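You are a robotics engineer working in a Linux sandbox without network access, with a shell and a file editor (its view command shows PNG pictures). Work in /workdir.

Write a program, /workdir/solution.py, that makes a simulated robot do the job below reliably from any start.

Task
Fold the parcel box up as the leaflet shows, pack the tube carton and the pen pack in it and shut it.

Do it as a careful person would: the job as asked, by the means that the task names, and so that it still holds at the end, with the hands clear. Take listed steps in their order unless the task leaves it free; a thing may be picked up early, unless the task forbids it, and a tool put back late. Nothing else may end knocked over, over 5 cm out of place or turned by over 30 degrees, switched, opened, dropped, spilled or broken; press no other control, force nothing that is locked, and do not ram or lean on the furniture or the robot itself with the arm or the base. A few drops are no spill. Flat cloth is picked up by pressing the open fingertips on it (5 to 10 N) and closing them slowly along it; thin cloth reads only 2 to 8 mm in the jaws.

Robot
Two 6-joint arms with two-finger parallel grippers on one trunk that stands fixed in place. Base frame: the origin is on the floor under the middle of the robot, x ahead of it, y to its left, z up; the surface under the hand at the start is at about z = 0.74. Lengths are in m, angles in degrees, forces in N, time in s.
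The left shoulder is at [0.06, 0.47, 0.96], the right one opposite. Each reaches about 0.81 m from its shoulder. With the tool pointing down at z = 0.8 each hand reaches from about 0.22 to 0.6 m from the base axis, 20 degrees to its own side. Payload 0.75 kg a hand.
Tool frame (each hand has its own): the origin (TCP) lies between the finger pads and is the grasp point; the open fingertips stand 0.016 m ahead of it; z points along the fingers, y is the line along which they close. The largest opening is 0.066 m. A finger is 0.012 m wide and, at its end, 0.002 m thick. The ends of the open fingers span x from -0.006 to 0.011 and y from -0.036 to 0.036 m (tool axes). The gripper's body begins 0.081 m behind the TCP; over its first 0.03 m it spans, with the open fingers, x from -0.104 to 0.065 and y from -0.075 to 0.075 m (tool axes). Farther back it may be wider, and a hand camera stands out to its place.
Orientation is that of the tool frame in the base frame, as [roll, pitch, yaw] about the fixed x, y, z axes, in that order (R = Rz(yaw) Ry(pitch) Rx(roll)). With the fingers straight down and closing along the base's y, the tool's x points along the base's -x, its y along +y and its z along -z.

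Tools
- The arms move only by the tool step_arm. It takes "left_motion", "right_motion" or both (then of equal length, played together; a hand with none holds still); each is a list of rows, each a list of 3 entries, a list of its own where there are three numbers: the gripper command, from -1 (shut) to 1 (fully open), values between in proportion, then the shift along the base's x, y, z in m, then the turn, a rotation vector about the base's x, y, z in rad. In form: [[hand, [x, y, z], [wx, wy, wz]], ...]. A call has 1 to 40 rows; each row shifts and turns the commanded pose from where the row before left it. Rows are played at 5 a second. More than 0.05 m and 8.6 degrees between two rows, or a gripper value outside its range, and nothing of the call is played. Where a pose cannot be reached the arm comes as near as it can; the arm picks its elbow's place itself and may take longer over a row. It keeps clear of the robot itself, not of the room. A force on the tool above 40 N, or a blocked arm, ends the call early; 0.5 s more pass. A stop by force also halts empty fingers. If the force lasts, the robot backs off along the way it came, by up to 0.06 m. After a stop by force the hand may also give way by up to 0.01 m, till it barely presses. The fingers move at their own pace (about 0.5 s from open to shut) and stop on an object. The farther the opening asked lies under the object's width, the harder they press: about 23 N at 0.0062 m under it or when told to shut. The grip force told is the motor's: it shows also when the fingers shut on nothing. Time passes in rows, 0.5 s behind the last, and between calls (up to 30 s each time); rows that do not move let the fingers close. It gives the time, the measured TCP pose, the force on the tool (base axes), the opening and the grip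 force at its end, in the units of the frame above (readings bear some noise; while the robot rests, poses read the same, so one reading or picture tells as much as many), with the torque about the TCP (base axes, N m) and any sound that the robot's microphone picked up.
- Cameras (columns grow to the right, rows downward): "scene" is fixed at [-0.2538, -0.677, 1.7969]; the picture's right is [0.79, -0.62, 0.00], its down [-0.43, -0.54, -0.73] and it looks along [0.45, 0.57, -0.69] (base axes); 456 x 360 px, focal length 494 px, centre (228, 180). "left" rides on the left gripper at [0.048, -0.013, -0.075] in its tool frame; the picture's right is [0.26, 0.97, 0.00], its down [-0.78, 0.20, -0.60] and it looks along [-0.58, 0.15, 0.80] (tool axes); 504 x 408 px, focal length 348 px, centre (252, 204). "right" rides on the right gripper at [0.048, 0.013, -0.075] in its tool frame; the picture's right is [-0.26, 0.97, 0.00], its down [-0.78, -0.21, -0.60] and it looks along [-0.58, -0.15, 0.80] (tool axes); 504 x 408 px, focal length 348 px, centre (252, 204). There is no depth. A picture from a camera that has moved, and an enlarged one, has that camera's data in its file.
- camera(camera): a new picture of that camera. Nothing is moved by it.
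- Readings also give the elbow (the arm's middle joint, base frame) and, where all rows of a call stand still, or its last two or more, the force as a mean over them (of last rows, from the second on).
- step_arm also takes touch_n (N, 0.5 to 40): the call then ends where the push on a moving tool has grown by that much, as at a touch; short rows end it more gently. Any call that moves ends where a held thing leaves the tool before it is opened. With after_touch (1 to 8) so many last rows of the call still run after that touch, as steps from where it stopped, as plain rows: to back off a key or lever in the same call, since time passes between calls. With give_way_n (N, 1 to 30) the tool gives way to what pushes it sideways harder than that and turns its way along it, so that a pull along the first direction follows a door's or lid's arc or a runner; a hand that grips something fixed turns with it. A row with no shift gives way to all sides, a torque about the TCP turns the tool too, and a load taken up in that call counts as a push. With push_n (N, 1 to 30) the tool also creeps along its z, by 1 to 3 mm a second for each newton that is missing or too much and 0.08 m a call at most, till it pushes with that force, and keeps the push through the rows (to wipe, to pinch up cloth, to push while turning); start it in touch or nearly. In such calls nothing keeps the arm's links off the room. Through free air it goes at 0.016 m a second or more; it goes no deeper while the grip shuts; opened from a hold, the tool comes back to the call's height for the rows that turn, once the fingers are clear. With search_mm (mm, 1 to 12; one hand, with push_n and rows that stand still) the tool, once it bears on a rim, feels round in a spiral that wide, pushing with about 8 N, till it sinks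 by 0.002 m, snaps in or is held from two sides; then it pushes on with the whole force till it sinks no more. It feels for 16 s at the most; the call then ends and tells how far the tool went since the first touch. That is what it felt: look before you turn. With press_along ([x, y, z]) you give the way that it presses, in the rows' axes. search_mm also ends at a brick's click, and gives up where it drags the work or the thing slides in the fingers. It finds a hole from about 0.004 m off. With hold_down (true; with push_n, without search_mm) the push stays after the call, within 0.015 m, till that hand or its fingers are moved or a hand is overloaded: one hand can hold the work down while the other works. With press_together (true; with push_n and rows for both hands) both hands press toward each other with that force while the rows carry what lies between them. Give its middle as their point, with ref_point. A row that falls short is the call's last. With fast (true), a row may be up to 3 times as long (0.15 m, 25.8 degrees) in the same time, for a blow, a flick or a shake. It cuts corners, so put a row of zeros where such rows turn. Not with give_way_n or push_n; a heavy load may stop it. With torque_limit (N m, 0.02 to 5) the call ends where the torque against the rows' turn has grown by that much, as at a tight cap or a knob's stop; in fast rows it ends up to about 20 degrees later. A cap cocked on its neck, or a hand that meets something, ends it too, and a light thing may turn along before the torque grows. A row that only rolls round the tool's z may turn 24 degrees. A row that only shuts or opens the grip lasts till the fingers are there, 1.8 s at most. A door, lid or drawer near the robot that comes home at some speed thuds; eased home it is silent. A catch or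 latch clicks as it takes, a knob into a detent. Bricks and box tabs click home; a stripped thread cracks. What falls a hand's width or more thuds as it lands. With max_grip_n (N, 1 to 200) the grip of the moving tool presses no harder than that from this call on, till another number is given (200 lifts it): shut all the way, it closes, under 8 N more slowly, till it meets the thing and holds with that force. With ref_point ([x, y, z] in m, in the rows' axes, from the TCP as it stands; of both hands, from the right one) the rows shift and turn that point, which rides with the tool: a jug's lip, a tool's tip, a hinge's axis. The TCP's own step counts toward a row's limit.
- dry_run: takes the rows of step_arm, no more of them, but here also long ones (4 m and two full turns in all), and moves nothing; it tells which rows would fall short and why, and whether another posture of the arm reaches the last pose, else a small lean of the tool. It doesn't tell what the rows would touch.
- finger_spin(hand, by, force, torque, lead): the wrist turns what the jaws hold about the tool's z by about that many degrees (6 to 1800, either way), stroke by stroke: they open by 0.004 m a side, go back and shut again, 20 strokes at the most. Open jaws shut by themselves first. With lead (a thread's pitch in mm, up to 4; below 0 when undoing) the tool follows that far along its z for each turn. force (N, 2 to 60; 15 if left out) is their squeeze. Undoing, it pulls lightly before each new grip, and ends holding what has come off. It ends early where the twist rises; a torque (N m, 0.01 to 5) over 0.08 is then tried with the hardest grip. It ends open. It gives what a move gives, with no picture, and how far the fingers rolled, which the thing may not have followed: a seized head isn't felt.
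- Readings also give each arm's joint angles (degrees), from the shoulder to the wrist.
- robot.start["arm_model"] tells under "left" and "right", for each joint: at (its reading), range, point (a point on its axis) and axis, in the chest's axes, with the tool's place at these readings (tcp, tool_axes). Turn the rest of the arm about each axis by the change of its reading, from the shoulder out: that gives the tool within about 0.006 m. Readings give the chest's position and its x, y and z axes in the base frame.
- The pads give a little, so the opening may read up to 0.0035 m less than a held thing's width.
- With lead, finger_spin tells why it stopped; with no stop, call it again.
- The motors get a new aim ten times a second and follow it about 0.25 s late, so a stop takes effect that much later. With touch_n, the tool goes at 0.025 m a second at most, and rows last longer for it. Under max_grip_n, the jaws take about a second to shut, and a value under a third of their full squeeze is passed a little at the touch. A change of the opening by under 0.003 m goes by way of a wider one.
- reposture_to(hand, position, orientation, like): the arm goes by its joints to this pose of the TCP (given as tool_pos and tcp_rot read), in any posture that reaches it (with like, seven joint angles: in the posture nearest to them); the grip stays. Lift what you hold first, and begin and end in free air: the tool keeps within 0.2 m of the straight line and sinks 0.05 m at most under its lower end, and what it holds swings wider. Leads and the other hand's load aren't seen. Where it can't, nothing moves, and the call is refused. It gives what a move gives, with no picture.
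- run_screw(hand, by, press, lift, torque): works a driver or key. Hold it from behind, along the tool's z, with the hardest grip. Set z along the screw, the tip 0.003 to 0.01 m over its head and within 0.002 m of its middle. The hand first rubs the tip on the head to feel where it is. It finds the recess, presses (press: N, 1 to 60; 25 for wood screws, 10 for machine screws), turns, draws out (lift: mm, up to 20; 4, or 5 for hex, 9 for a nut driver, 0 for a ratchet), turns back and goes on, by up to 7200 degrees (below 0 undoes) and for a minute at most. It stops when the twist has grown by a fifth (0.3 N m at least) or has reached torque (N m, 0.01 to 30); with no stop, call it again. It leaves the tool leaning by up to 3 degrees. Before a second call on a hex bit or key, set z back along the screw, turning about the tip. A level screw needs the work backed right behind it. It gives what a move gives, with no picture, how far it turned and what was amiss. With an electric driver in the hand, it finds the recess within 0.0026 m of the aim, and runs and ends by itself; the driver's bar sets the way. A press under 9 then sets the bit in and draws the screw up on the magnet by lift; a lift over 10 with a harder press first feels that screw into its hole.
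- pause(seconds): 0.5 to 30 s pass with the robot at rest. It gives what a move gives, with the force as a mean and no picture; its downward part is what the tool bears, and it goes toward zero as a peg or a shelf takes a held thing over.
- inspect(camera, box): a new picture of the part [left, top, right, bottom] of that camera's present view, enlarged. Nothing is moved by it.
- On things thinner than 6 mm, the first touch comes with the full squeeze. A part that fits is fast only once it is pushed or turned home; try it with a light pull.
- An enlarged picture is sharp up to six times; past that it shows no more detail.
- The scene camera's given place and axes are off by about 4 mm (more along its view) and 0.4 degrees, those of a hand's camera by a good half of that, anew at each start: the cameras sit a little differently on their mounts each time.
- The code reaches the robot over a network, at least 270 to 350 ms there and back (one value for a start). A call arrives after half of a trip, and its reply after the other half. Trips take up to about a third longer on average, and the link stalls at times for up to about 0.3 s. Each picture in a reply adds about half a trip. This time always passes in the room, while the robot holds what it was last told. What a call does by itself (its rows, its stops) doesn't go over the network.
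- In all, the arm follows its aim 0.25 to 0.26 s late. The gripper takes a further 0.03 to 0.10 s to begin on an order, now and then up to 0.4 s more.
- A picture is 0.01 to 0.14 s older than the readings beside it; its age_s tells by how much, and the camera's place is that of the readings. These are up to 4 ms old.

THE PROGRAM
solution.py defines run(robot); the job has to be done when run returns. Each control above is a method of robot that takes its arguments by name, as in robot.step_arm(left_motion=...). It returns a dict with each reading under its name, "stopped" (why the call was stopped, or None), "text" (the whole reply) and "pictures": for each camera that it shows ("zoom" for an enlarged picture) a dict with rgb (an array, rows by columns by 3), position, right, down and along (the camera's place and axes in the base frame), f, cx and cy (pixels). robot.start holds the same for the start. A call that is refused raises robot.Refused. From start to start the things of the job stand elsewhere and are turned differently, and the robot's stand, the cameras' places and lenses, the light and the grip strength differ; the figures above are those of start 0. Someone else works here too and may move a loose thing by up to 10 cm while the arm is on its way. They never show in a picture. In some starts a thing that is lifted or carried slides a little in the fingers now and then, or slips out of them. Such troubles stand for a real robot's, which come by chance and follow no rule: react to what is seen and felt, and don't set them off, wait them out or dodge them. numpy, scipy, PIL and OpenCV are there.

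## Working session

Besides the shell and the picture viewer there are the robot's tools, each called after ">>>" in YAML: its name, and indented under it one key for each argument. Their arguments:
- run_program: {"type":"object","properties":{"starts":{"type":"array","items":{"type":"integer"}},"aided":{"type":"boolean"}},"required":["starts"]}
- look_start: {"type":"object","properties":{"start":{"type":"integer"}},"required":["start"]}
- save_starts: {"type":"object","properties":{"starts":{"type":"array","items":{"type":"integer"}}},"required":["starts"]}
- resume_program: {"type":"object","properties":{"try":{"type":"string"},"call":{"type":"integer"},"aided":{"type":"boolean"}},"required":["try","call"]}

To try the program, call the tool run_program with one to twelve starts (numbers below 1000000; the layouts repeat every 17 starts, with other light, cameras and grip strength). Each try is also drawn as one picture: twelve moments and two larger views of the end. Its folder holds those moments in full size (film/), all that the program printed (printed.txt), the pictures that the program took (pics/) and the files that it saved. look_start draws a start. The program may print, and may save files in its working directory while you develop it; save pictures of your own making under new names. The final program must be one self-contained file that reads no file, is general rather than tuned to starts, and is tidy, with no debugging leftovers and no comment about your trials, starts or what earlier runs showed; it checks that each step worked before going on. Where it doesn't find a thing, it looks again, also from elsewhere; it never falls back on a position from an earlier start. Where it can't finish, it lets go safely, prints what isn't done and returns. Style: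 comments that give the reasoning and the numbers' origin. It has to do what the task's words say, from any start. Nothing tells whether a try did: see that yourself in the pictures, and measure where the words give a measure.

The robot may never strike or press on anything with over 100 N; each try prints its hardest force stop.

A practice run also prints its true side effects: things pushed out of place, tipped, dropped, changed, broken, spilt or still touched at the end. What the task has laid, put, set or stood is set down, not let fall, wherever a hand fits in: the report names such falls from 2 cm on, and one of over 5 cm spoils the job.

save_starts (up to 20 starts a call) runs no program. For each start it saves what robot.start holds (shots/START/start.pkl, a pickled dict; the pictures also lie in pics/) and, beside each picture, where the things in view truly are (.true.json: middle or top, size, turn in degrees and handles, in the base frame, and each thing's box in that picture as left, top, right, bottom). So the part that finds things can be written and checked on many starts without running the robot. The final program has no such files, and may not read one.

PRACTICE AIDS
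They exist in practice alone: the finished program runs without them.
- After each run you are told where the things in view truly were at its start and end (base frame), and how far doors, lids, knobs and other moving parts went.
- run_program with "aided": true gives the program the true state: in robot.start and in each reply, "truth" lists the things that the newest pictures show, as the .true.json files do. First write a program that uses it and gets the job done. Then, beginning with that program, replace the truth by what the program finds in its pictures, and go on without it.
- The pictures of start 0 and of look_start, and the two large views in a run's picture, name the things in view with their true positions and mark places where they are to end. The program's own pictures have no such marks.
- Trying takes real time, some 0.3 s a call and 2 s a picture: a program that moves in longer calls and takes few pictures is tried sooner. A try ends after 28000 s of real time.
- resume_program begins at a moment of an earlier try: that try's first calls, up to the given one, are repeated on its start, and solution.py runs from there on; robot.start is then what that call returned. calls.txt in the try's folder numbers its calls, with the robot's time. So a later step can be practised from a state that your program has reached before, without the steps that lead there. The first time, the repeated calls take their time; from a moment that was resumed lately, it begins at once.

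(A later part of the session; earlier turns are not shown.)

```bash
cd /workdir; cat src/core.py src/box.py
```

```text
import itertools
import math
import re

import cv2
import numpy as np
from scipy.optimize import least_squares
from scipy.spatial.transform import Rotation

TABLE = 0.74
UP = np.array([0.0, 0.0, 1.0])


class Trouble(Exception):
    """A step did not work; the message says which."""


def turn(vector):
    return Rotation.from_rotvec(vector).as_matrix()


def turn_vector(matrix):
    return Rotation.from_matrix(matrix).as_rotvec()


def unit(vector):
    return np.asarray(vector, float) / np.linalg.norm(vector)


def sin(degrees):
    return math.sin(math.radians(degrees))


def cos(degrees):
    return math.cos(math.radians(degrees))


def tool_axes(along, side):
    """The tool's orientation: fingers along `along`, camera toward `side`."""
    z = unit(along)
    x = unit(side - z * np.dot(side, z))
    return np.stack([x, np.cross(z, x), z], 1)


# ---------------------------------------------------------------------------
# The arms
# ---------------------------------------------------------------------------

# Link lengths as in robot.start["arm_model"]. The upper arm has a 60 mm dog-leg.
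UPPER_ARM, DOG_LEG, FOREARM, WRIST_TO_TCP = 0.30594, math.atan2(0.06, 0.3), 0.300, 0.1997
SHOULDER = {"left": np.array([0.06, 0.47, 0.96]), "right": np.array([0.06, -0.47, 0.96])}
JOINT_RANGE = np.radians([[-173, 173], [-102, 68], [4, 176], [-173, 173], [-103, 124], [-173, 173]])
WRIST_TO_TOOL = np.array([[0, 0, 1.0], [0, 1, 0], [-1, 0, 0]])
TIP = 0.016         # the fingertips stand this far ahead of the TCP
WIDEST = 0.066
STRETCH = 0.585     # shoulder to wrist with the elbow still bent by 30 degrees
# Measured on the arms: how far each joint trails its aim through friction, and
# its stiffness in N m/rad.
DEAD_BAND = np.radians([0.15, 0.7, 0.45, 0.2, 0.35, 0.3])
STIFFNESS = np.array([73.0, 200, 220, 60, 120, 20])


def rot_x(a):
    c, s = math.cos(a), math.sin(a)
    return np.array([[1, 0, 0], [0, c, -s], [0, s, c]])


def rot_y(a):
    c, s = math.cos(a), math.sin(a)
    return np.array([[c, 0, s], [0, 1, 0], [-s, 0, c]])


def rot_z(a):
    c, s = math.cos(a), math.sin(a)
    return np.array([[c, -s, 0], [s, c, 0], [0, 0, 1]])


def forward(name, q, jacobian=False):
    """TCP position and orientation (and the Jacobian) for six joint angles."""
    waist = rot_z(q[0])
    elbow = SHOULDER[name] + waist @ rot_y(q[1] + DOG_LEG) @ [0, 0, UPPER_ARM]
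    fore = waist @ rot_y(q[1] + q[2] - math.pi / 2)
    wrist = elbow + fore[:, 0] * FOREARM
    rolled = fore @ rot_x(q[3])
    R = rolled @ rot_y(q[4]) @ rot_x(q[5]) @ WRIST_TO_TOOL
    p = wrist + R[:, 2] * WRIST_TO_TCP
    if not jacobian:
        return p, R
    axes = np.array([UP, waist[:, 1], waist[:, 1], fore[:, 0], rolled[:, 1], R[:, 2]])
    pivots = np.array([SHOULDER[name], SHOULDER[name], elbow, wrist, wrist, wrist])
    return np.vstack([np.cross(axes, p - pivots).T, axes.T])


def inverse(name, p, R):
    """Joint angles for a TCP pose, elbow up and wrist bent down; None if out of range."""
    d = p - R[:, 2] * WRIST_TO_TCP - SHOULDER[name]
    out, reach = math.hypot(d[0], d[1]), np.linalg.norm(d)
    if not 0.15 < reach < UPPER_ARM + FOREARM - 0.002:
        return None
    upper = math.atan2(out, d[2]) - math.acos(
        (UPPER_ARM ** 2 + reach ** 2 - FOREARM ** 2) / (2 * UPPER_ARM * reach))
    waist = math.atan2(d[1], d[0])
    pitch = math.atan2(UPPER_ARM * math.cos(upper) - d[2], out - UPPER_ARM * math.sin(upper))
    M = (rot_z(waist) @ rot_y(pitch)).T @ R @ WRIST_TO_TOOL.T
    q = np.array([waist, upper - DOG_LEG, pitch + math.pi / 2 - upper + DOG_LEG,
                  math.atan2(M[1, 0], -M[2, 0]), math.acos(np.clip(M[0, 0], -1, 1)),
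                  math.atan2(M[0, 1], M[0, 2])])
    return q if ((JOINT_RANGE[:, 0] < q) & (q < JOINT_RANGE[:, 1])).all() else None


class Way:
    """A waypoint; what is left out stays as it was.

    `point` is where the middle between the fingertips goes or, with `finger`
    (a direction), the inner edge of the fingertip on that side. `push` is the
    force that the hand is to exert there.
    """

    def __init__(self, point=None, R=None, opening=None, push=None, finger=None, rows=None):
        self.point, self.R, self.opening = point, R, opening
        self.push, self.finger, self.rows = push, finger, rows


def tip_offset(R, opening, finger):
    """From the TCP to the fingertip that a Way names, in the base frame."""
    side = 0 if finger is None else np.sign(R[:, 1] @ finger)
    return R @ [0, side * max(opening, 0) / 2, TIP]


class Arm:
    """One arm: turns wanted true poses and forces into rows for step_arm.

    Three things stand between command and fingertip. The joints read a little
    wrong (`offsets`, found with the hand camera). They sag (`sag`, learned
    whenever the hand rests in free air). And they trail and give like springs
    with friction, which is added to the command beforehand; that is also how
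    the hand is made to push with a given force.
    """

    def __init__(self, name, reading):
        self.name = name
        self.offsets, self.mount = np.zeros(6), np.zeros(6)
        self.sag = np.zeros(6)
        self.drag = np.zeros(6)     # the way each joint last moved, -1 to 1
        self.read(reading)
        self.opening = self.width
        self.restart()
        if "pictures" in reading and name in reading["pictures"]:
            picture = reading["pictures"][name]
            self.grey = np.ones(3)
            self.camera_p = (picture["position"] - self.read_p) @ self.read_R
            self.camera_R = self.read_R.T @ camera_axes(picture)

    def read(self, reading):
        name = self.name
        self.read_p = np.array(reading[name + "_tool_pos"])
        self.read_R = Rotation.from_euler("xyz", reading[name + "_tcp_rot"], degrees=True).as_matrix()
        q = np.radians(reading[name + "_joint angles"])[[0, 1, 3, 4, 5, 6]]
        self.q = q * [-1, 1, 1, -1, 1, -1] if name == "left" else q     # the left arm reads mirrored
        self.force = np.array(reading[name + "_ft_force"])
        self.width = reading[name + "_grip_width"]
        shift, twist = self.misreading(self.q)
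        self.p, self.R = self.read_p + shift, twist @ self.read_R

    def correct(self, offsets, mount):
        """Take on a new calibration; the hand is then to stay where it truly is."""
        self.offsets, self.mount = offsets, mount
        shift, twist = self.misreading(self.q)
        p, R = self.read_p + shift, twist @ self.read_R
        self.aim_p, self.aim_R = self.aim_p + p - self.p, R @ self.R.T @ self.aim_R
        self.p, self.R = p, R

    def misreading(self, q):
        p, R = forward(self.name, q)
        true_p, true_R = forward(self.name, q + self.offsets)
        return true_p - p, true_R @ R.T

    def restart(self):
        """Take the present pose as aim and command, as the robot does after a stop."""
        self.sent_p, self.sent_R = self.read_p.copy(), self.read_R.copy()
        self.aim_p, self.aim_R, self.push = self.p.copy(), self.R.copy(), np.zeros(3)
        self.want_p, self.want_R, self.want_q = self.read_p.copy(), self.read_R.copy(), self.q.copy()
        self.command = (self.opening, self.sent_p, self.sent_R)
        self.sag = np.zeros(6)

    def tip(self, finger=None):
        return self.p + tip_offset(self.R, self.width, finger)

    def aimed_tip(self, finger=None):
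        return self.aim_p + tip_offset(self.aim_R, self.opening, finger)

    def row(self, p, R, opening, push):
        q = inverse(self.name, p, R)
        if q is None:
            raise Trouble(f"the {self.name} hand cannot reach {np.round(p, 3)}")
        self.aim_p, self.aim_R, self.opening, self.push = p, R, opening, push
        shift, twist = self.misreading(q)
        self.want_p, self.want_R = p - shift - self.sag[:3], turn(-self.sag[3:]) @ twist.T @ R
        want_q = inverse(self.name, self.want_p, self.want_R)
        if want_q is not None:
            self.drag = np.clip(self.drag + (want_q - self.want_q) / math.radians(0.1), -1, 1)
            self.want_q = want_q
        J = forward(self.name, q, jacobian=True)
        lead = J @ (DEAD_BAND * self.drag + J[:3].T @ push / STIFFNESS)
        # The gripper makes steps under 3 mm by way of a wider opening, so they are saved up.
        grip = opening if abs(opening - self.command[0]) > 0.0032 or opening == 0 else self.command[0]
        self.command = (grip, self.want_p + lead[:3], turn(lead[3:]) @ self.want_R)
        return self.command

    def send(self, command):
        """The row of step_arm that takes the robot's commanded pose on to `command`."""
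        grip, p, R = command
        shift, twist = p - self.sent_p, turn_vector(R @ self.sent_R.T)
        part = 1 / max(1, np.linalg.norm(shift) / 0.049, np.linalg.norm(twist) / math.radians(8.5))
        self.sent_p, self.sent_R = self.sent_p + part * shift, turn(part * twist) @ self.sent_R
        return [float(np.clip(2 * grip / WIDEST - 1, -1, 1)), (part * shift).tolist(), (part * twist).tolist()]

    def rows(self, ways, step):
        """Commands through the waypoints, `step` metres, 6 degrees and 4 N a row at most."""
        rows = []
        for way in ways:
            R0, opening0, push0 = self.aim_R, self.opening, self.push
            point0 = self.aimed_tip(way.finger)
            point = point0 if way.point is None else np.asarray(way.point, float)
            twist = np.zeros(3) if way.R is None else turn_vector(way.R @ R0.T)
            opening = opening0 if way.opening is None else way.opening
            push = push0 if way.push is None else np.asarray(way.push, float)
            count = way.rows or math.ceil(max(1, np.linalg.norm(point - point0) / step,
                                              np.linalg.norm(twist) / math.radians(6),
                                              np.linalg.norm(push - push0) / 4))
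            for part in np.arange(1, count + 1) / count:
                R, now = turn(twist * part) @ R0, opening0 + (opening - opening0) * part
                p = point0 + (point - point0) * part - tip_offset(R, now, way.finger)
                rows.append(self.row(p, R, now, push0 + (push - push0) * part))
        return rows

    def reachable(self, point, R):
        """`point` for the fingertips, drawn level toward the shoulder if the arm would be at full stretch."""
        wrist = point - R[:, 2] * (TIP + WRIST_TO_TCP) - SHOULDER[self.name]
        excess = max(1 - math.sqrt(STRETCH ** 2 - wrist[2] ** 2) / np.linalg.norm(wrist[:2]), 0)
        return point - excess * np.r_[wrist[:2], 0]

    def reaches(self, point, R):
        return np.allclose(self.reachable(point, R), point)

    def swing(self, way):
        """Waypoints to `way` along a straight line in joint space, which keeps the wrist in range."""
        opening = self.opening if way.opening is None else way.opening
        goal = way.point - tip_offset(way.R, opening, way.finger)
        q0, q1 = inverse(self.name, self.aim_p, self.aim_R), inverse(self.name, goal, way.R)
        if q0 is None or q1 is None:
            raise Trouble(f"the {self.name} hand cannot reach {np.round(goal, 3)}")
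        count = math.ceil(max(1, np.abs(q1 - q0).max() / 0.1))
        ways = []
        for part in np.arange(1, count + 1) / count:
            p, R = forward(self.name, q0 + (q1 - q0) * part)
            p[2] = max(p[2], min(self.aim_p[2], goal[2]))
            ways.append(Way(p + R[:, 2] * TIP, R, opening))
        return ways

    def learn_sag(self):
        # Only most of the error is taken up: joints that reverse overshoot a little.
        sag = np.r_[self.read_p - self.want_p, turn_vector(self.read_R @ self.want_R.T)]
        self.sag += 0.75 * (sag - self.sag)


class Rig:
    """Both arms."""

    def __init__(self, robot):
        self.robot = robot
        self.arms = {name: Arm(name, robot.start) for name in SHOULDER}
        self.reply = robot.start

    def move(self, plans, step=0.03):
        """Play {arm: waypoints} together. Raises Trouble if the robot stops the call."""
        saved = {arm: dict(vars(arm)) for arm in plans}
        try:
            rows = {arm: arm.rows([ways] if isinstance(ways, Way) else ways, step)
                    for arm, ways in plans.items()}
        except Trouble:
            for arm in plans:
                vars(arm).update(saved[arm])
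            raise
        count, done = max(map(len, rows.values())), 0
        while done < count:
            part = range(done, min(done + 40, count))
            self.reply = self.robot.step_arm(**{
                arm.name + "_motion": [arm.send(own[min(i, len(own) - 1)]) for i in part]
                for arm, own in rows.items()})
            done = part.stop
            for arm in self.arms.values():
                arm.read(self.reply)
            short = [line for line in self.reply["text"].splitlines() if "out of reach" in line]
            why = self.reply["stopped"] or (short[0] if short else "")
            if "held thing left" in why:
                # Card that slides out from between two pushing fingers counts as
                # lost. Both hands then rest where they are: go on from there.
                row = re.search(r"row (\d+)", why)
                done = part.start + int(row[1]) if row else done
                count = max(count, done + 2)
                for arm in self.arms.values():
                    arm.sent_p, arm.sent_R = arm.read_p, arm.read_R
                    rows.setdefault(arm, [arm.command])
            elif why:
                for arm in self.arms.values():
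                    arm.restart()
                raise Trouble(why)

    def settle(self, *arms, within=0.0012):
        """In free air: learn the sag and close in on the aim."""
        for _ in range(3):
            for arm in arms:
                if np.linalg.norm(arm.force) > 12:
                    raise Trouble(f"the {arm.name} hand met something on its way")
                arm.learn_sag()
            off = [arm for arm in arms
                   if np.linalg.norm(arm.tip() - arm.aimed_tip()) > within
                   or np.linalg.norm(turn_vector(arm.R @ arm.aim_R.T)) > 0.025]
            if not off:
                return
            self.move({arm: Way(rows=2) for arm in off})
            arms = off

    def insist(self, directions, most, within=0.001):
        """Push each of {arm: direction} harder, up to `most` newtons, till it is at its aim that way."""
        for _ in range(6):
            plans = {}
            for arm, direction in directions.items():
                short = (arm.aimed_tip() - arm.tip()) @ direction
                give = np.sum((direction @ forward(arm.name, arm.q, jacobian=True)[:3]) ** 2 / STIFFNESS)
                now = arm.push @ direction
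                more = np.clip(now + 0.9 * short / give, 0, most) - now
                if abs(short) > within and abs(more) > 0.1:
                    plans[arm] = Way(push=arm.push + more * direction, rows=2)
            if not plans:
                return
            self.move(plans)

    def travel(self, plans, height, within=0.0012):
        """Take {arm: waypoint} up to `height` above the table, across and down to the waypoint."""
        moves = {}
        for arm, way in plans.items():
            saved = dict(vars(arm))
            start = arm.aimed_tip()
            ways = [Way(push=np.zeros(3))] if arm.push.any() else []
            if start[2] < TABLE + height:
                ways.append(Way(arm.reachable(np.r_[start[:2], TABLE + height], arm.aim_R)))
            try:
                arm.rows(ways, 0.03)
                above = arm.reachable(np.r_[way.point[:2], max(way.point[2], TABLE + height)], way.R)
                ways += arm.swing(Way(above, way.R, way.opening, finger=way.finger))
            finally:
                vars(arm).update(saved)
            moves[arm] = ways + [Way(way.point, finger=way.finger)]
        self.move(moves)
        self.settle(*plans, within=within)

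    def pause(self, seconds):
        self.reply = self.robot.pause(seconds=seconds)
        for arm in self.arms.values():
            arm.read(self.reply)

    def picture(self, camera, box=None):
        reply = (self.robot.camera(camera=camera) if box is None
                 else self.robot.inspect(camera=camera, box=[int(round(x)) for x in box]))
        return next(iter(reply["pictures"].values()))


# ---------------------------------------------------------------------------
# The box
# ---------------------------------------------------------------------------

# The blank as measured in the cameras' pictures, in mm, in its own frame: the
# origin is on the table under the middle of the base, v points to the front
# wall and u to the side wall that is farther from the robot. Each panel has its
# parent, a point on its crease, the way it sticks out, and its outline.
CARD = 2.6


def _both(half):
    return half + [(-u, v) for u, v in reversed(half)]


PANELS = {
    "base": (None, None, None, _both([(91.3, 81.3), (91.3, -81.3)])),
    "front": ("base", (0, 81.3), (0, 1), _both([(92.8, 126.6), (92.8, 87), (91.3, 81.3)])),
    "top": ("front", (0, 126.6), (0, 1), _both([(88.7, 133.3), (88.7, 126.6)])),
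    "inner": ("top", (0, 133.3), (0, 1), _both([(32, 176.5), (34, 179.4), (66, 179.4), (68, 176.5),
                                                (86, 176.5), (88.7, 133.3)])),
    "back": ("base", (0, -81.3), (0, -1), _both([(91.2, -81.3), (91.2, -127.5)])),
    "lid": ("back", (0, -127.5), (0, -1), _both([(86.8, -127.5), (86.8, -279.5)])),
    "flap": ("lid", (0, -279.5), (0, -1), _both([(82.7, -279.5), (70.8, -317.1)])),
}
SIDE_NAME = {1: "far", -1: "near"}
for _s, _name in SIDE_NAME.items():
    for _part, _parent, _crease, _out, _outline in (
            ("side", "base", (91.3, 0), (1, 0), [(91.3, 78.5), (136.6, 78.5), (136.6, -79), (91.3, -79)]),
            ("front ear", _name + " side", (0, 78.5), (0, 1),
             [(94.5, 136.9), (124.5, 136.9), (134.7, 117), (134.7, 78.5), (94.5, 78.5)]),
            ("back ear", _name + " side", (0, -79), (0, -1),
             [(94.4, -79), (134.7, -79), (134.7, -111.2), (124.6, -131.2), (94.4, -131.2)]),
            ("wing", "lid", (86.8, 0), (1, 0),
             [(86.8, -133.5), (93.5, -135), (101.5, -140.5), (109, -148), (116.5, -159.5),
              (124.1, -174.5), (124.1, -259.7), (86.8, -273.8)])):
        PANELS[f"{_name} {_part}"] = (_parent, (_s * _crease[0], _crease[1]), (_s * _out[0], _out[1]),
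                                      [(_s * u, v) for u, v in _outline][::_s])


class Box:
    """Where the blank lies and how far each crease is folded, in degrees."""

    def __init__(self, x, y, heading):
        self.place = np.array([x, y, heading], float)   # heading: direction of v, in rad
        self.angle = {name: 0.0 for name in PANELS}

    def copy(self):
        other = Box(*self.place)
        other.angle = dict(self.angle)
        return other

    @property
    def flip(self):
        """1 if the front wall points to the robot's left, else -1; the work is then mirrored."""
        return 1 if math.sin(self.place[2]) > 0 else -1

    @property
    def axes(self):
        c, s = math.cos(self.place[2]), math.sin(self.place[2])
        return np.array([[s * self.flip, c, 0], [-c * self.flip, s, 0], [0, 0, 1]])

    def at(self, u, v, z):
        return np.r_[self.place[:2], TABLE] + self.axes @ [u, v, z] / 1000

    def along(self, u, v, z):
        return self.axes @ np.array([u, v, z], float)

    def local(self, point):
        return (point - np.r_[self.place[:2], TABLE]) @ self.axes * 1000

    def hand(self, lean_u, lean_v, camera=(-1, 0)):
        """Fingers down, the hand leaning toward +u and +v by so many degrees, its camera toward (u, v)."""
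        up = self.along(math.tan(math.radians(lean_u)), math.tan(math.radians(lean_v)), 1)
        return tool_axes(-up, self.along(*camera, 0))

    def frame(self, name):
        """(R, t): a point X of the flat blank is now at R X + t, in the box's frame."""
        parent, crease, out, _ = PANELS[name]
        if parent is None:
            return np.eye(3), np.zeros(3)
        R0, t0 = self.frame(parent)
        pivot = np.array([*crease, CARD / 2])
        a = math.radians(self.angle[name])
        R = rot_x(a * out[1]) if out[1] else rot_y(-a * out[0])
        return R0 @ R, R0 @ (pivot - R @ pivot) + t0

    def on(self, name, u, v, z=CARD / 2):
        """Where a point of the flat blank is now, in the base frame."""
        R, t = self.frame(name)
        return self.at(*(R @ [u, v, z] + t))

    def arc(self, name, angle, radius, along, gap=0.0):
        """A point `gap` mm off a panel's outer face, were the panel folded to `angle`.

        It lies `radius` from the crease, and at the flat blank's u or v = `along` on it.
        """
        parent, crease, out, _ = PANELS[name]
        R, t = self.frame(parent)
        pivot = np.array([along, crease[1], CARD / 2] if out[1] else [crease[0], along, CARD / 2])
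        point = pivot + radius * (np.array([*out, 0]) * cos(angle) + UP * sin(angle))
        return self.at(*(R @ point + t)) - self.normal(name, angle) * (CARD / 2 + gap) / 1000

    def normal(self, name, angle):
        """The way to push a panel that stands at `angle` to fold it farther."""
        parent, _, out, _ = PANELS[name]
        return self.axes @ self.frame(parent)[0] @ (UP * cos(angle) - np.array([*out, 0]) * sin(angle))
```

```bash
cd /workdir; cat src/fold.py
```

```text
# ---------------------------------------------------------------------------
# Folding
# ---------------------------------------------------------------------------
# A crease yields at about 0.25 N m and springs back to about 0.7 of the angle
# that it was folded to, less 15 degrees: to stand square, a panel has to go to
# 145 degrees or more. Creep under load adds some degrees. Points are given as
# (u, v, z) in the box's frame, in mm, and forces in N.

NO_PUSH = np.zeros(3)
HOLD_N = 18         # the table's friction (0.45) then holds the blank against 8 N
PARK = {"left": np.array([0.25, 0.50, 0.98]), "right": np.array([0.25, -0.45, 0.98])}
DOWN = tool_axes(-UP, np.array([-1.0, 0, 0]))
SHUT = [Way(opening=0, rows=1), Way(rows=3)]    # the jaws take three rows to get there


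def opened(opening):
    return [Way(opening=opening, rows=1), Way(rows=2)]


class Folder:
    """The moves that fold the blank. One hand holds it down while the other works.

    Each move notes in the box the angles that it should have left; a look has to confirm them.
    """

    def __init__(self, rig):
        self.rig, self.box = rig, None

    def hand(self, end):
        """The hand at the front wall's end (1) or at the lid's end (-1) of the blank."""
        return self.rig.arms["left" if end * self.box.flip > 0 else "right"]

    def park(self, *arms):
        self.rig.travel({arm: Way(PARK[arm.name], DOWN) for arm in arms or self.rig.arms.values()}, 0.2, within=1)

    def press(self, arm, u, v, force=HOLD_N):
        """From just above, set the shut fingertips on the card and bear down."""
        self.rig.move({arm: [Way(self.box.at(u, v, CARD + 5)), Way(push=-force * UP), Way(rows=2)]}, 0.004)

    def hold(self, holder, u, v, lean=-42, force=13):
        """Set the holding hand down at (u, v), leaning out of the other's way, or move it there."""
        box, rig = self.box, self.rig
        above = Way(box.at(u, v, 18), box.hand(0, lean), 0)
        if holder.push.any():
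            rig.move({holder: [Way(push=NO_PUSH), Way(holder.aimed_tip() + 0.012 * UP), above]}, 0.015)
            rig.settle(holder, within=0.002)
        else:
            rig.travel({holder: above}, 0.08, within=0.002)
        self.press(holder, u, v, force)

    def release(self, arm):
        """Stop bearing down and lift the fingertips clear."""
        self.rig.move({arm: [Way(push=NO_PUSH), Way(arm.aimed_tip() + 0.012 * UP)]}, 0.01)

    def grip(self, arm, what):
        """Shut the jaws on card, which reads 1.6 mm or more in them."""
        self.rig.move({arm: [Way(opening=0, push=NO_PUSH, rows=1), Way(rows=3)]})
        if arm.width < 0.001:
            raise Trouble(f"the {what} is not in the jaws")

    def drag(self, place):
        """Slide the open blank to a new place under the fingertips of both hands, or of the one that reaches it."""
        box, rig = self.box, self.rig
        spots = {arm: v for arm, v in ((self.hand(1), 35), (self.hand(-1), -215)) if arm.reaches(box.at(0, v, 0), DOWN)}
        if not spots:
            raise Trouble("the blank is out of reach")
        rig.travel({arm: Way(box.at(0, v, 16), DOWN, 0) for arm, v in spots.items()}, 0.08, within=0.003)
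        rig.move({arm: [Way(box.at(0, v, CARD + 3)), Way(push=-8 * UP), Way(rows=2)] for arm, v in spots.items()}, 0.004)
        self.tell("on", *spots)
        rows = math.ceil(max(np.linalg.norm(Box(*place).at(0, v, 0) - box.at(0, v, 0)) for v in spots.values()) / 0.008)
        plans = {}
        for arm, v in spots.items():
            path = np.array([Box(*each).at(0, v, CARD + 3) for each in np.linspace(box.place, place, rows + 1)])
            plans[arm] = [Way(point, push=3.5 * step / max(np.linalg.norm(step), 0.001) - 8 * UP, rows=1)
                          for point, step in zip(path[1:], np.diff(path, axis=0))]
            plans[arm] += [Way(rows=2), Way(push=NO_PUSH, rows=3), Way(path[-1] + 0.02 * UP, rows=2)]
        rig.move(plans)
        box.place = place

    # The side walls. Card that lies flat gives no edge to get under, and a side
    # wall's crease is too stiff to be lifted by friction on its edge. An ear's
    # crease is a quarter as long: the ear is lifted first and serves as a handle.

    def grip_ear(self, s):
        """Prise up the front ear on the far (1) or the near (-1) side by its cut end, and grip it once it stands."""
        box, rig = self.box, self.rig
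        arm, holder = self.hand(1), self.hand(-1)
        ear, out, spot = SIDE_NAME[s] + " front ear", box.along(0, 1, 0), (46 if s > 0 else -58, -25)

        def at(angle, radius=58):
            return box.arc(ear, angle, radius, 109 * s) + 0.0017 * UP

        rig.travel({arm: Way(at(0, 68) + 0.01 * UP, box.hand(0, 10), 0.045, finger=out),
                    holder: Way(box.at(*spot, 16), box.hand(0, -42), 0)}, 0.08)
        self.press(holder, *spot)
        if box.angle[ear] < 15:
            # The finger bears on the table, so that it cannot miss the edge, and then
            # on the edge with 14 N, of which friction (0.4) gives enough to lift it.
            rig.move({arm: [Way(at(0, 63), finger=out), Way(push=-6 * UP)]}, 0.003)
            rig.move({arm: [Way(push=-5 * out - 6 * UP), Way(at(0), finger=out),
                            Way(push=-14 * out - 6 * UP, rows=3), Way(push=-14 * out, rows=3)],
                      holder: [Way(rows=3), Way(push=7 * out - HOLD_N * UP, rows=4)]}, 0.003)
            rig.move({arm: [Way(at(angle), finger=out, push=force * box.normal(ear, angle + 90) + 2.5 * box.normal(ear, angle))
                            for angle, force in ((14, 14), (28, 13), (40, 11), (50, 8))]}, 0.002)
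            self.tell("prised", arm, holder)
            rig.move({arm: [Way(at(50, 66), finger=out, push=NO_PUSH), Way(box.at(109 * s, 146, 30), finger=out)],
                      holder: Way(push=-HOLD_N * UP, rows=4)}, 0.008)
        # The ear now rests at about 25 degrees: come in under it and stand it up between the jaws.
        box.angle[ear] = 88
        rig.move({arm: [Way(box.at(109 * s, 146, 7), finger=out, rows=3), Way(box.at(109 * s, 130, 9), finger=out)]
                       + [Way(at(angle) - 0.018 * UP, finger=out, push=-2 * out) for angle in (40, 55)]
                       + [Way(box.on(ear, 109 * s, 119), box.hand(0, 0))]}, 0.005)
        self.grip(arm, ear)
        self.tell("gripped", arm)

    def pull_side(self, s):
        """Tip a side wall up by its gripped ear, so that it keeps a bend. The ear cannot turn in the pads."""
        box, rig = self.box, self.rig
        arm, holder = self.hand(1), self.hand(-1)
        side, ear = SIDE_NAME[s] + " side", SIDE_NAME[s] + " front ear"

        def at(angle, force):
            box.angle[side] = angle
            return Way(box.on(ear, 109 * s, 119), box.hand(-0.8 * angle * s, 0), push=force * box.normal(side, angle + 30))

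        rig.move({arm: [at(angle, 4) for angle in (15, 30, 45, 60)],
                  holder: Way(push=box.along(2 * s, 0, -HOLD_N), rows=4)}, 0.004)
        self.tell("pulled", arm, holder)
        rig.move({arm: [at(30, 0), *opened(0.045), Way(box.at(80 * s, 85, 75))],
                  holder: Way(push=-HOLD_N * UP, rows=4)}, 0.008)
        box.angle[side], box.angle[ear] = 25, 48

    def fold_side(self, s):
        box, rig = self.box, self.rig
        arm, holder = self.hand(1), self.hand(-1)
        side, out = SIDE_NAME[s] + " side", box.along(s, 0, 0)
        if box.angle[side] < 15:
            self.grip_ear(s)
            self.pull_side(s)
        self.hold(holder, -30 * s, 0, force=HOLD_N)
        rig.travel({arm: Way(box.at(144 * s, 60, 8), box.hand(8 * s, 0, (0, -s)), 0.06, finger=out)}, 0.075, within=0.002)
        rig.move({arm: [Way(box.arc(side, angle, 45, 60) - 0.012 * UP, finger=out, push=-force * out)
                        for angle, force in ((25, 2), (45, 5), (60, 7), (75, 7))]}, 0.005)
        self.tell("75", arm)

        # The bent ear would meet the base and block the wall at square. So the hand
        # rolls about the outer finger, and the inner one sweeps the ear straight again.
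        def rolled(angle):
            return Way(box.at(s * (93 + 10 * sin(angle)), 66, 31), box.hand(0, 0, (-sin(angle), -s * cos(angle))), 0.045,
                       -8 * out, finger=box.along(s * cos(angle), -sin(angle), 0))

        rig.move({arm: rolled(0)}, 0.003)
        rig.move({arm: [rolled(angle) for angle in (15, 30, 45, 60, 75, 92)] + [Way(rows=2)]}, 0.003)
        self.tell("straight", arm)
        rig.move({arm: [rolled(angle) for angle in range(60, -1, -15)]}, 0.006)

        # At 147 degrees the ears lie on the front and back walls: the side goes no farther.
        def over(angle, force, lift=0.0, opening=None):
            return Way(box.arc(side, angle, 33, 62) + (0.0017 + lift) * UP, opening=opening, finger=out,
                       push=force * box.normal(side, angle))

        rig.move({arm: [over(angle, 7, opening=0.025) for angle in np.linspace(90, 147, 7)] + [Way(rows=2)]}, 0.004)
        self.tell("over", arm)
        rig.insist({arm: box.normal(side, 147)}, 11, within=0.0015)
        rig.pause(8)
        self.tell(f"insisted {arm.push}", arm, holder)
        rig.move({arm: [over(angle, 0) for angle in np.linspace(147, 70, 7)] + [over(70, 0, 0.04)]}, 0.01)
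        self.release(holder)
        box.angle[side], box.angle[SIDE_NAME[s] + " front ear"] = 87, -5

    def fold_ears(self, end, ears):
        """Grip each of `ears` at the front (1) or the back (-1), turn it in to 143 degrees and let it spring back."""
        box, rig = self.box, self.rig
        arm, holder = self.hand(end), self.hand(-end)
        spot, radius = (0, -50 * end), 39 if end > 0 else 34
        for ear in ears:
            s = 1 if ear.startswith("far") else -1
            start = max(box.angle[ear], -10)

            def at(angle, opening=None, force=0.0):
                R = box.hand(0, 6 * end, (-sin(angle), s * end * cos(angle)))
                return Way(box.arc(ear, angle, radius, 113 * s, -CARD / 2), R, opening, force * box.normal(ear, angle))

            plans = {arm: at(start, 0.05)}
            if not holder.push.any():
                plans[holder] = Way(box.at(*spot, 16), box.hand(0, -40 * end), 0)
            rig.travel(plans, 0.07, within=0.002)
            if holder in plans:
                self.press(holder, *spot)
            self.grip(arm, ear)
            rig.move({arm: [at(angle, force=2) for angle in np.linspace(start + 10, 143, 12)] + [Way(rows=2)]}, 0.008)
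            rig.pause(3)
            self.tell(ear, arm)
            box.angle[ear] = 83
            rig.move({arm: [at(angle) for angle in np.linspace(130, 85, 4)] + opened(0.03) + [Way(at(85).point + 0.045 * UP)]}, 0.014)
        self.release(holder)

    # The front wall. Its top and the inner wall are first creased into a hook on
    # the table; rolled on an upright wall they would push the ears over.

    def curl_front(self):
        box, rig = self.box, self.rig
        arm, holder = self.hand(1), self.hand(-1)
        out = box.along(0, 1, 0)

        def at(roll, radius=36, u=0):
            return box.arc("top", roll, radius, u, np.interp(roll, [0, 90, 180], [1, 4, 7]))

        if box.angle["top"] < 25:
            # The blank is lifted by its near wall, so that a finger fits under the inner wall.
            # A leaning finger that touched the table would dig in: it stays 8 mm above it.
            wall = box.arc("near side", box.angle["near side"], 22, 0, -CARD / 2)
            rig.travel({holder: Way(wall, box.hand(0, -15, (0, -1)), 0.05),
                        arm: Way(box.at(-35, 195, 10), box.hand(0, 54), WIDEST, finger=out)}, 0.08)
            self.grip(holder, "near side")
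            rig.move({holder: Way(wall + 0.036 * UP)}, 0.008)
            rig.move({arm: [Way(box.at(-35, 195, 8), finger=out), Way(box.at(-35, 157, 8), finger=out)]}, 0.008)
            rig.move({holder: [Way(wall + 0.006 * UP), *opened(0.04), Way(rows=1), Way(wall + 0.04 * UP)]}, 0.008)
            self.tell("down", holder, arm)
            self.hold(holder, 0, 113)
            rig.move({arm: [Way(at(roll, 36, -35), finger=out, push=8 * box.normal("top", roll)) for roll in range(15, 76, 15)]}, 0.004)
            self.tell("roll 75", arm, holder)
            rig.move({arm: [Way(at(30, 36, -35), finger=out, push=NO_PUSH), Way(at(20, 85, -35), finger=out),
                            Way(at(15, 70), box.hand(0, 42), 0)]}, 0.012)
            rig.settle(arm, within=0.002)
        else:
            rig.travel({arm: Way(at(15, 70), box.hand(0, 42), 0)}, 0.08, within=0.002)
            self.hold(holder, 0, 113)
        rig.move({arm: [Way(at(15))] + [Way(at(roll), push=8 * box.normal("top", roll)) for roll in np.linspace(40, 110, 6)]
                       + [Way(rows=3)]}, 0.005)
        self.tell("roll 110", arm, holder)
        rig.move({arm: [Way(at(roll), push=NO_PUSH) for roll in (80, 45)] + [Way(box.at(0, 185, 28))]}, 0.01)
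        self.release(holder)
        box.angle["top"] = 52

    def lift_hook(self):
        """Grip the hook and raise it, so that the front wall keeps a bend and a finger fits under it."""
        box, rig = self.box, self.rig
        arm, hook = self.hand(1), box.angle["top"]

        def at(front, radius, opening=None):
            box.angle["front"] = front
            lean = max(90 - hook - front, 0)
            return Way(box.arc("top", 90 - lean - front, radius, 0, -CARD / 2), box.hand(0, lean), opening)

        rig.travel({arm: at(0, 65, 0.032)}, 0.09)
        rig.move({arm: at(0, 24)}, 0.006)
        self.grip(arm, "inner wall")
        rig.move({arm: [at(front, 24) for front in (10, 20, 30, 40, 48, 56)]}, 0.006)
        self.tell("hook up", arm)
        rig.move({arm: [at(40, 24), at(24, 24), *opened(0.032), Way(rows=1), at(24, 70)]}, 0.01)
        box.angle["front"] = 18

    def lock_front(self):
        """Roll the front wall over the ears between two fingers, and push its tabs into their slots."""
        box, rig = self.box, self.rig
        arm, holder = self.hand(1), self.hand(-1)
        out, hook = box.along(0, 1, 0), box.angle["top"]

        def hooked(front, roll):
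            """Where the inner fingertip meets the inner wall, and the way that it pushes. Roll is top plus inner."""
            box.angle["front"], box.angle["top"] = front, min(roll - 5, 95)
            inner = roll - box.angle["top"]
            return box.arc("inner", inner, 31, 0), box.normal("inner", inner)

        def claw(front, roll, lean, squeeze=0.0):
            """The inner finger on the inner wall, the outer one behind the front wall."""
            (point, down), across = hooked(front, roll), box.along(0, cos(lean), -sin(lean))
            normal = box.normal("front", front)
            width = ((box.arc("front", front, 0, 0) - point) @ normal) / (across @ normal)
            push = np.interp(roll, [52, 100], [0, 6]) * down + np.interp(roll, [52, 100, 180], [4, 1, 8]) * normal
            return Way(point + width * across, box.hand(0, lean), width - squeeze, push, finger=out)

        self.hold(holder, 0, -15)
        if box.angle["inner"] < 30:
            if box.angle["front"] < 12:
                self.lift_hook()
                rig.move({arm: Way(box.at(0, 185, 75))}, 0.01)
            else:
                rig.travel({arm: Way(box.at(0, 185, 75), box.hand(0, 20), 0.032)}, 0.1, within=0.003)
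            rig.move({arm: [Way(box.at(0, 175, 60), box.hand(0, 55), 0.05, finger=-out),
                            Way(box.arc("top", hook, 36, 0, 14), finger=-out)]}, 0.01)
            rig.settle(arm)
            rig.move({arm: [Way(point, finger=-out, push=force * down)
                            for front, roll, force in ((20, 58, 0), (32, 78, 4), (45, 100, 7))
                            for point, down in [hooked(front, roll)]]}, 0.004)
            self.tell("hooked", arm, holder)
            # The hook is eased while the wall rises, to clear the ears' tips, and the
            # wall waits at 80 degrees till the hook lies over them.
            for way in ((47, 100, 56), (56, 88, 56), (66, 76, 56), (78, 70, 51), (79, 85, 37), (80, 100, 22), (87, 98, 17), (88, 112, 8)):
                rig.move({arm: claw(*way)}, 0.003)
        else:
            # The wall has been rolled before and has sprung half open again.
            wide = claw(55, 115, 40, -0.012)
            rig.travel({arm: Way(wide.point - 0.04 * wide.R[:, 2], wide.R, wide.opening, finger=out)}, 0.1, within=0.002)
            rig.move({arm: [Way(wide.point, finger=out), claw(70, 115, 25), claw(88, 112, 8)]}, 0.003)
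        self.tell("88/112", arm)
        rig.move({holder: [Way(push=NO_PUSH), Way(box.at(0, -10, 14)), Way(box.at(0, -80, 70))]}, 0.015)
        for way in ((89, 125, 2, 0.001), (90, 140, -3, 0.002), (90, 155, -6, 0.003), (90, 168, -6, 0.004), (90, 180, -6, 0.004)):
            rig.move({arm: claw(*way)}, 0.003)
        rig.move({arm: [Way(opening=0, push=NO_PUSH, rows=1), Way(rows=5)]})
        self.tell("pinched", arm)
        box.angle.update(front=90, top=85, inner=95)
        # The tabs ride on the base till the pinching fingers draw the inner wall down, with about 25 N.
        start = arm.aimed_tip()
        for depth in range(4, 17, 2):
            rig.move({arm: [Way(start - depth / 1000 * UP, push=-1.3 * depth * UP), Way(rows=2)]}, 0.002)
            if "click" in rig.reply["text"] or arm.force[2] > 31:
                break
        rig.move({arm: [Way(start, push=NO_PUSH, rows=2), Way(rows=2), *opened(0.03), Way(box.at(0, 78, 70))]}, 0.01)
        self.tell("let go", arm)

    def seat_tabs(self):
        """Press on the wall's top over each tab, which drives it fully home."""
        box, rig = self.box, self.rig
        arm = self.hand(1)
        for u in -50, 50:
            rig.travel({arm: Way(box.at(u, 77, 58), box.hand(0, 0), 0)}, 0.058)
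            rig.move({arm: [Way(box.at(u, 77, 51)), Way(push=-14 * UP), Way(rows=3)]}, 0.004)
            self.tell("seated", arm)
            self.release(arm)
        box.angle.update(top=90, inner=90)

    def grip_front(self):
        """Take the locked front wall in the jaws, as a handle for the whole box."""
        box, arm = self.box, self.hand(1)
        self.rig.travel({arm: Way(box.at(0, 78, 24), box.hand(0, 0), 0.04)}, 0.09, within=0.002)
        self.grip(arm, "front wall")

    def slide(self, place):
        """Slide the box to a new place by its front wall."""
        box = self.box
        self.grip_front()
        box.place = place
        self.rig.move({self.hand(1): [Way(box.at(0, 78, 24), box.hand(0, 0)), Way(rows=2),
                                      *opened(0.04), Way(box.at(0, 78, 75))]}, 0.012)

    # The back wall and the lid. Raised all the way the back wall springs back to 38
    # degrees, where nothing would back the lid while its wings are folded. So it first
    # gets a slight bend, by which the lid hovers and a finger fits under wings and flap.

    def bend_back(self):
        box, rig = self.box, self.rig
        arm, holder = self.hand(-1), self.hand(1)
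        out = box.along(0, -1, 0)
        rig.travel({arm: Way(box.at(0, -335, 9), box.hand(0, -54), WIDEST, finger=out)}, 0.08, within=0.002)
        self.grip_front()
        # Tilted by 6 degrees, the box lifts the flap's end off the table.
        rig.move({holder: [Way(box.at(0, 81, 25), box.hand(0, 6), rows=4), Way(rows=2)]})
        rig.move({arm: Way(box.at(0, -294, 9), finger=out)}, 0.008)
        rig.move({holder: [Way(box.at(0, 78, 24), box.hand(0, 0), rows=3), *opened(0.04)]})
        self.hold(holder, 0, -40, 10)
        rig.move({arm: [Way(box.arc("back", angle, 205, 0), finger=out, push=2 * box.normal("back", angle))
                        for angle in range(8, 41, 8)] + [Way(rows=3)]}, 0.01)
        self.tell("bent", holder, arm)
        rig.move({arm: [Way(box.arc("back", 20, 205, 0), finger=out, push=NO_PUSH),
                        Way(box.at(0, -290, 20), finger=out), Way(box.at(0, -335, 20), finger=out)]}, 0.015)
        self.release(holder)
        box.angle["back"] = 8

    def pin_lid(self, u, v_outside, v_under, spot):
        """Lay a finger under the hovering lid's rim and press the lid flat. Gives the box as it then lies."""
        box, rig = self.box, self.rig
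        arm, holder, out = self.hand(-1), self.hand(1), box.along(0, -1, 0)
        rig.travel({arm: Way(box.at(u, v_outside, 9), box.hand(0, -54), WIDEST, finger=out),
                    holder: Way(box.on("lid", *spot, 15), box.hand(0, 25), 0)}, 0.1, within=0.002)
        rig.move({arm: Way(box.at(u, v_under, 9), finger=out)}, 0.01)
        self.press(holder, *spot, 20)
        self.tell("flat", holder, arm)
        flat = box.copy()
        flat.angle.update(back=0, lid=0)
        return flat

    def unpin_lid(self, spot):
        self.rig.move({self.hand(1): [Way(push=NO_PUSH), Way(self.box.on("lid", *spot, 18))]}, 0.01)

    def fold_wing(self, s):
        """Fold a wing to about 165 degrees: it then rests just past square and enters the box unguided."""
        rig, arm, holder = self.rig, self.hand(-1), self.hand(1)
        wing, spot = SIDE_NAME[s] + " wing", (35 * s, -205)
        box = self.pin_lid(123 * s, -290, -246, spot)
        rear, inward = box.along(0, -1, 0), box.along(-s, 0, 0)
        anchor = holder.tip() - box.at(0, 0, 0)

        def at(angle, force, gap=2):
            # The finger's flank, 8 mm beside its middle, bears on the wing's rear corner.
            point = box.arc(wing, angle, np.interp(angle, [45, 100], [30, 24]), -243, gap + 8 * sin(angle))
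            return Way(point, push=force * box.normal(wing, angle), finger=rear)

        def fold(angles, force):
            # The arms are soft sideways: the holder pushes back, and tells how far the box has slid all the same.
            rig.move({arm: [at(angle, force) for angle in angles] + [Way(rows=2)],
                      holder: Way(push=box.along(6 * s, -3, -20), rows=4)}, 0.004)
            self.tell(f"{angles[-1]}", holder, arm)
            box.place[:2] = (holder.tip() - anchor)[:2]
            rig.move({arm: [at(angles[-1], force), Way(rows=2)]}, 0.004)
            rig.insist({arm: inward}, 14, within=0.003)
            self.tell(f"  insisted {box.local(arm.aimed_tip())} {arm.push}", holder, arm)

        # The lower of the open fingers lifts the wing; the shut fingers, which clear the holder, fold it over.
        fold((45, 65, 85, 105), 9)
        rig.move({arm: [at(70, 0, 6), Way(box.at(131 * s, -243, 18), box.hand(0, -45), finger=rear),
                        Way(opening=0, finger=rear, rows=4), Way(box.at(131 * s, -243, 9), finger=rear), Way(rows=1)]}, 0.008)
        self.tell("shut", holder, arm)
        fold((55, 70, 90, 115), 8)
        fold((135, 156), 7)
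        rig.move({arm: [at(angle, 0, 4) for angle in (135, 110, 85)]
                       + [Way(box.at(110 * s, -270, 50)), Way(box.at(110 * s, -315, 70))],
                  holder: Way(push=-20 * UP, rows=4)}, 0.01)
        self.box.place = box.place
        self.unpin_lid(spot)
        self.box.angle[wing] = 98

    def fold_flap(self):
        """Fold the flap so that it rests at 65 degrees: its spring against the front wall is what keeps the lid shut."""
        rig, arm = self.rig, self.hand(-1)
        box = self.pin_lid(0, -335, -302, (0, -205))
        out = box.along(0, -1, 0)

        def at(angle, radius, gap, force, R=None):
            return Way(box.arc("flap", angle, radius, 0, gap), R, push=force * box.normal("flap", angle), finger=out)

        rig.move({arm: [at(angle, 23, 0, 7) for angle in (45, 65, 85)] + [Way(rows=2)]}, 0.003)
        self.tell("85", arm)
        rig.move({arm: [at(60, 25, 6, 0), at(30, 45, 6, 0), at(30, 50, 6, 0, box.hand(0, -45)),
                        Way(opening=0, finger=out, rows=4), Way(rows=2)]}, 0.008)
        rig.move({arm: [at(40, 25, 3, 0)] + [at(angle, 23, 2, 7) for angle in (60, 80, 100, 132)]}, 0.004)
        self.tell("over", arm)
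        rig.move({arm: [at(angle, 26, 4, 0) for angle in (110, 85, 60)] + [Way(box.at(0, -305, 50)), Way(box.at(0, -315, 70))]}, 0.01)
        self.unpin_lid((0, -205))
        self.box.angle["flap"] = 66

    def steady(self):
        """Grip the near wall at its front end and bear down, with the hand leaning out of the lid's way."""
        box, rig, holder = self.box, self.rig, self.hand(1)
        rig.travel({holder: Way(box.at(-91.3, 27, 35), box.hand(0, 49, (0, 1)), 0.04)}, 0.09, within=0.002)
        self.grip(holder, "near side")
        rig.move({holder: [Way(push=-10 * UP), Way(rows=2)]})

    def unsteady(self):
        self.rig.move({self.hand(1): [Way(push=NO_PUSH), *opened(0.025), Way(self.box.at(-91.3, 120, 100))]}, 0.015)

    def raise_back(self):
        """Lift the lid till the back wall stands square, and let it down to where the wall springs back."""
        box, rig = self.box, self.rig
        arm, out = self.hand(-1), box.along(0, -1, 0)
        self.steady()
        rig.travel({arm: Way(box.at(0, -335, 35), box.hand(0, -54), WIDEST, finger=out)}, 0.1, within=0.002)
        rig.move({arm: [Way(box.at(0, -292, 10), finger=out), Way(box.at(0, -260, 10), finger=out)]}, 0.01)

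        def at(back, lid, gap=0):
            box.angle.update(back=back, lid=lid)
            return Way(box.arc("lid", lid, 128, 0, gap), finger=out)

        rig.move({arm: [at(*way) for way in ((15, 8), (30, 20), (45, 25), (60, 25), (75, 25), (90, 25))] + [Way(rows=3)]}, 0.012)
        self.tell("back up", arm)
        rig.move({arm: [at(75, 15), at(55, 10), at(38, 8, 15),
                        Way(at(38, 8, 15).point + 0.06 * out + 0.045 * UP, finger=out)]}, 0.015)
        self.unsteady()

    def shut(self):
        """Bring the lid over, tuck its flap in behind the front wall and press it home."""
        box, rig = self.box, self.rig
        arm, tucker = self.hand(-1), self.hand(1)
        out, back0, lid0 = box.along(0, 1, 0), box.angle["back"], box.angle["lid"]
        self.steady()

        def at(back, lid, lean=45, gap=0):
            box.angle.update(back=max(back, back0), lid=max(lid, lid0))
            return Way(box.arc("lid", box.angle["lid"], 100, 0, gap), box.hand(0, -lean), 0)

        near = at(0, 0, 72, 15)
        rig.travel({arm: Way(near.point - 0.09 * near.R[:, 2], near.R, 0)}, 0.1, within=0.003)
        rig.move({arm: [near, at(48, 16, 72), at(62, 20, 65), at(76, 22, 58), at(90, 26, 50), at(90, 38), at(90, 49)]}, 0.008)
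        self.tell("49", arm, tucker)
        # From here on the push on the lid holds the box down, and the steadying hand is in the flap's way.
        self.unsteady()
        rig.move({arm: [at(90, 55), at(90, 64)]}, 0.005)

        def claw(lid, flap, gap=0.0, force=None):
            """The inner finger on the lid, the outer one on the flap."""
            box.angle.update(back=88, lid=lid)
            return Way(box.arc("flap", flap, 25, 0, gap), box.hand(0, 25), 0.038,
                       None if force is None else force * box.normal("flap", 100), finger=out)

        flap = box.angle["flap"]
        rig.travel({tucker: claw(54, flap, 4)}, 0.15, within=0.003)
        rig.move({tucker: [claw(71, flap, 2), Way(rows=2)]}, 0.006)
        rig.settle(tucker)
        self.tell("taken", arm, tucker)
        # The other hand is now free to back the box, which the push on the flap would slide away.
        rig.move({arm: [Way(box.at(0, -20, 110)), Way(box.at(0, -105, 75)), Way(box.at(0, -98, 38))]}, 0.015)
        rig.settle(arm)
        rig.move({arm: [Way(box.at(0, -83, 38)), Way(rows=2)]}, 0.004)
        rig.move({tucker: [claw(70, 85, 0, 2), claw(71, 105, 0, 3), Way(rows=2)], arm: Way(push=3 * out, rows=5)}, 0.003)
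        rig.insist({arm: out, tucker: -out}, 8, within=0.0015)
        self.tell("flap in", arm, tucker)
        # At 80 degrees the flap's edge is 10 mm down behind the wall. The outer finger
        # lets it go and passes outside the wall, while the inner one takes the lid home.
        rig.move({tucker: [claw(76, 105), claw(80, 105), Way(rows=2)]}, 0.003)
        self.tell("80", arm, tucker)
        finger = tucker.aimed_tip(-out)
        rig.move({tucker: [Way(finger, box.hand(0, 8), 0.06, NO_PUSH, finger=-out, rows=7), Way(rows=2)]})
        self.tell("eased", arm, tucker)
        rig.move({tucker: [Way(box.at(0, 36, 49), push=-4 * UP, finger=-out), Way(rows=2)]}, 0.003)
        rig.pause(8)
        self.tell("home", arm, tucker)
        rig.move({tucker: [Way(push=NO_PUSH), Way(box.at(0, 36, 90), finger=-out)]}, 0.008)
        self.tell("top off", arm, tucker)
        rig.move({arm: [Way(push=NO_PUSH), Way(box.at(0, -120, 50))]}, 0.008)
        self.tell("back off", arm, tucker)
        box.angle.update(back=88, lid=93, flap=85)
```

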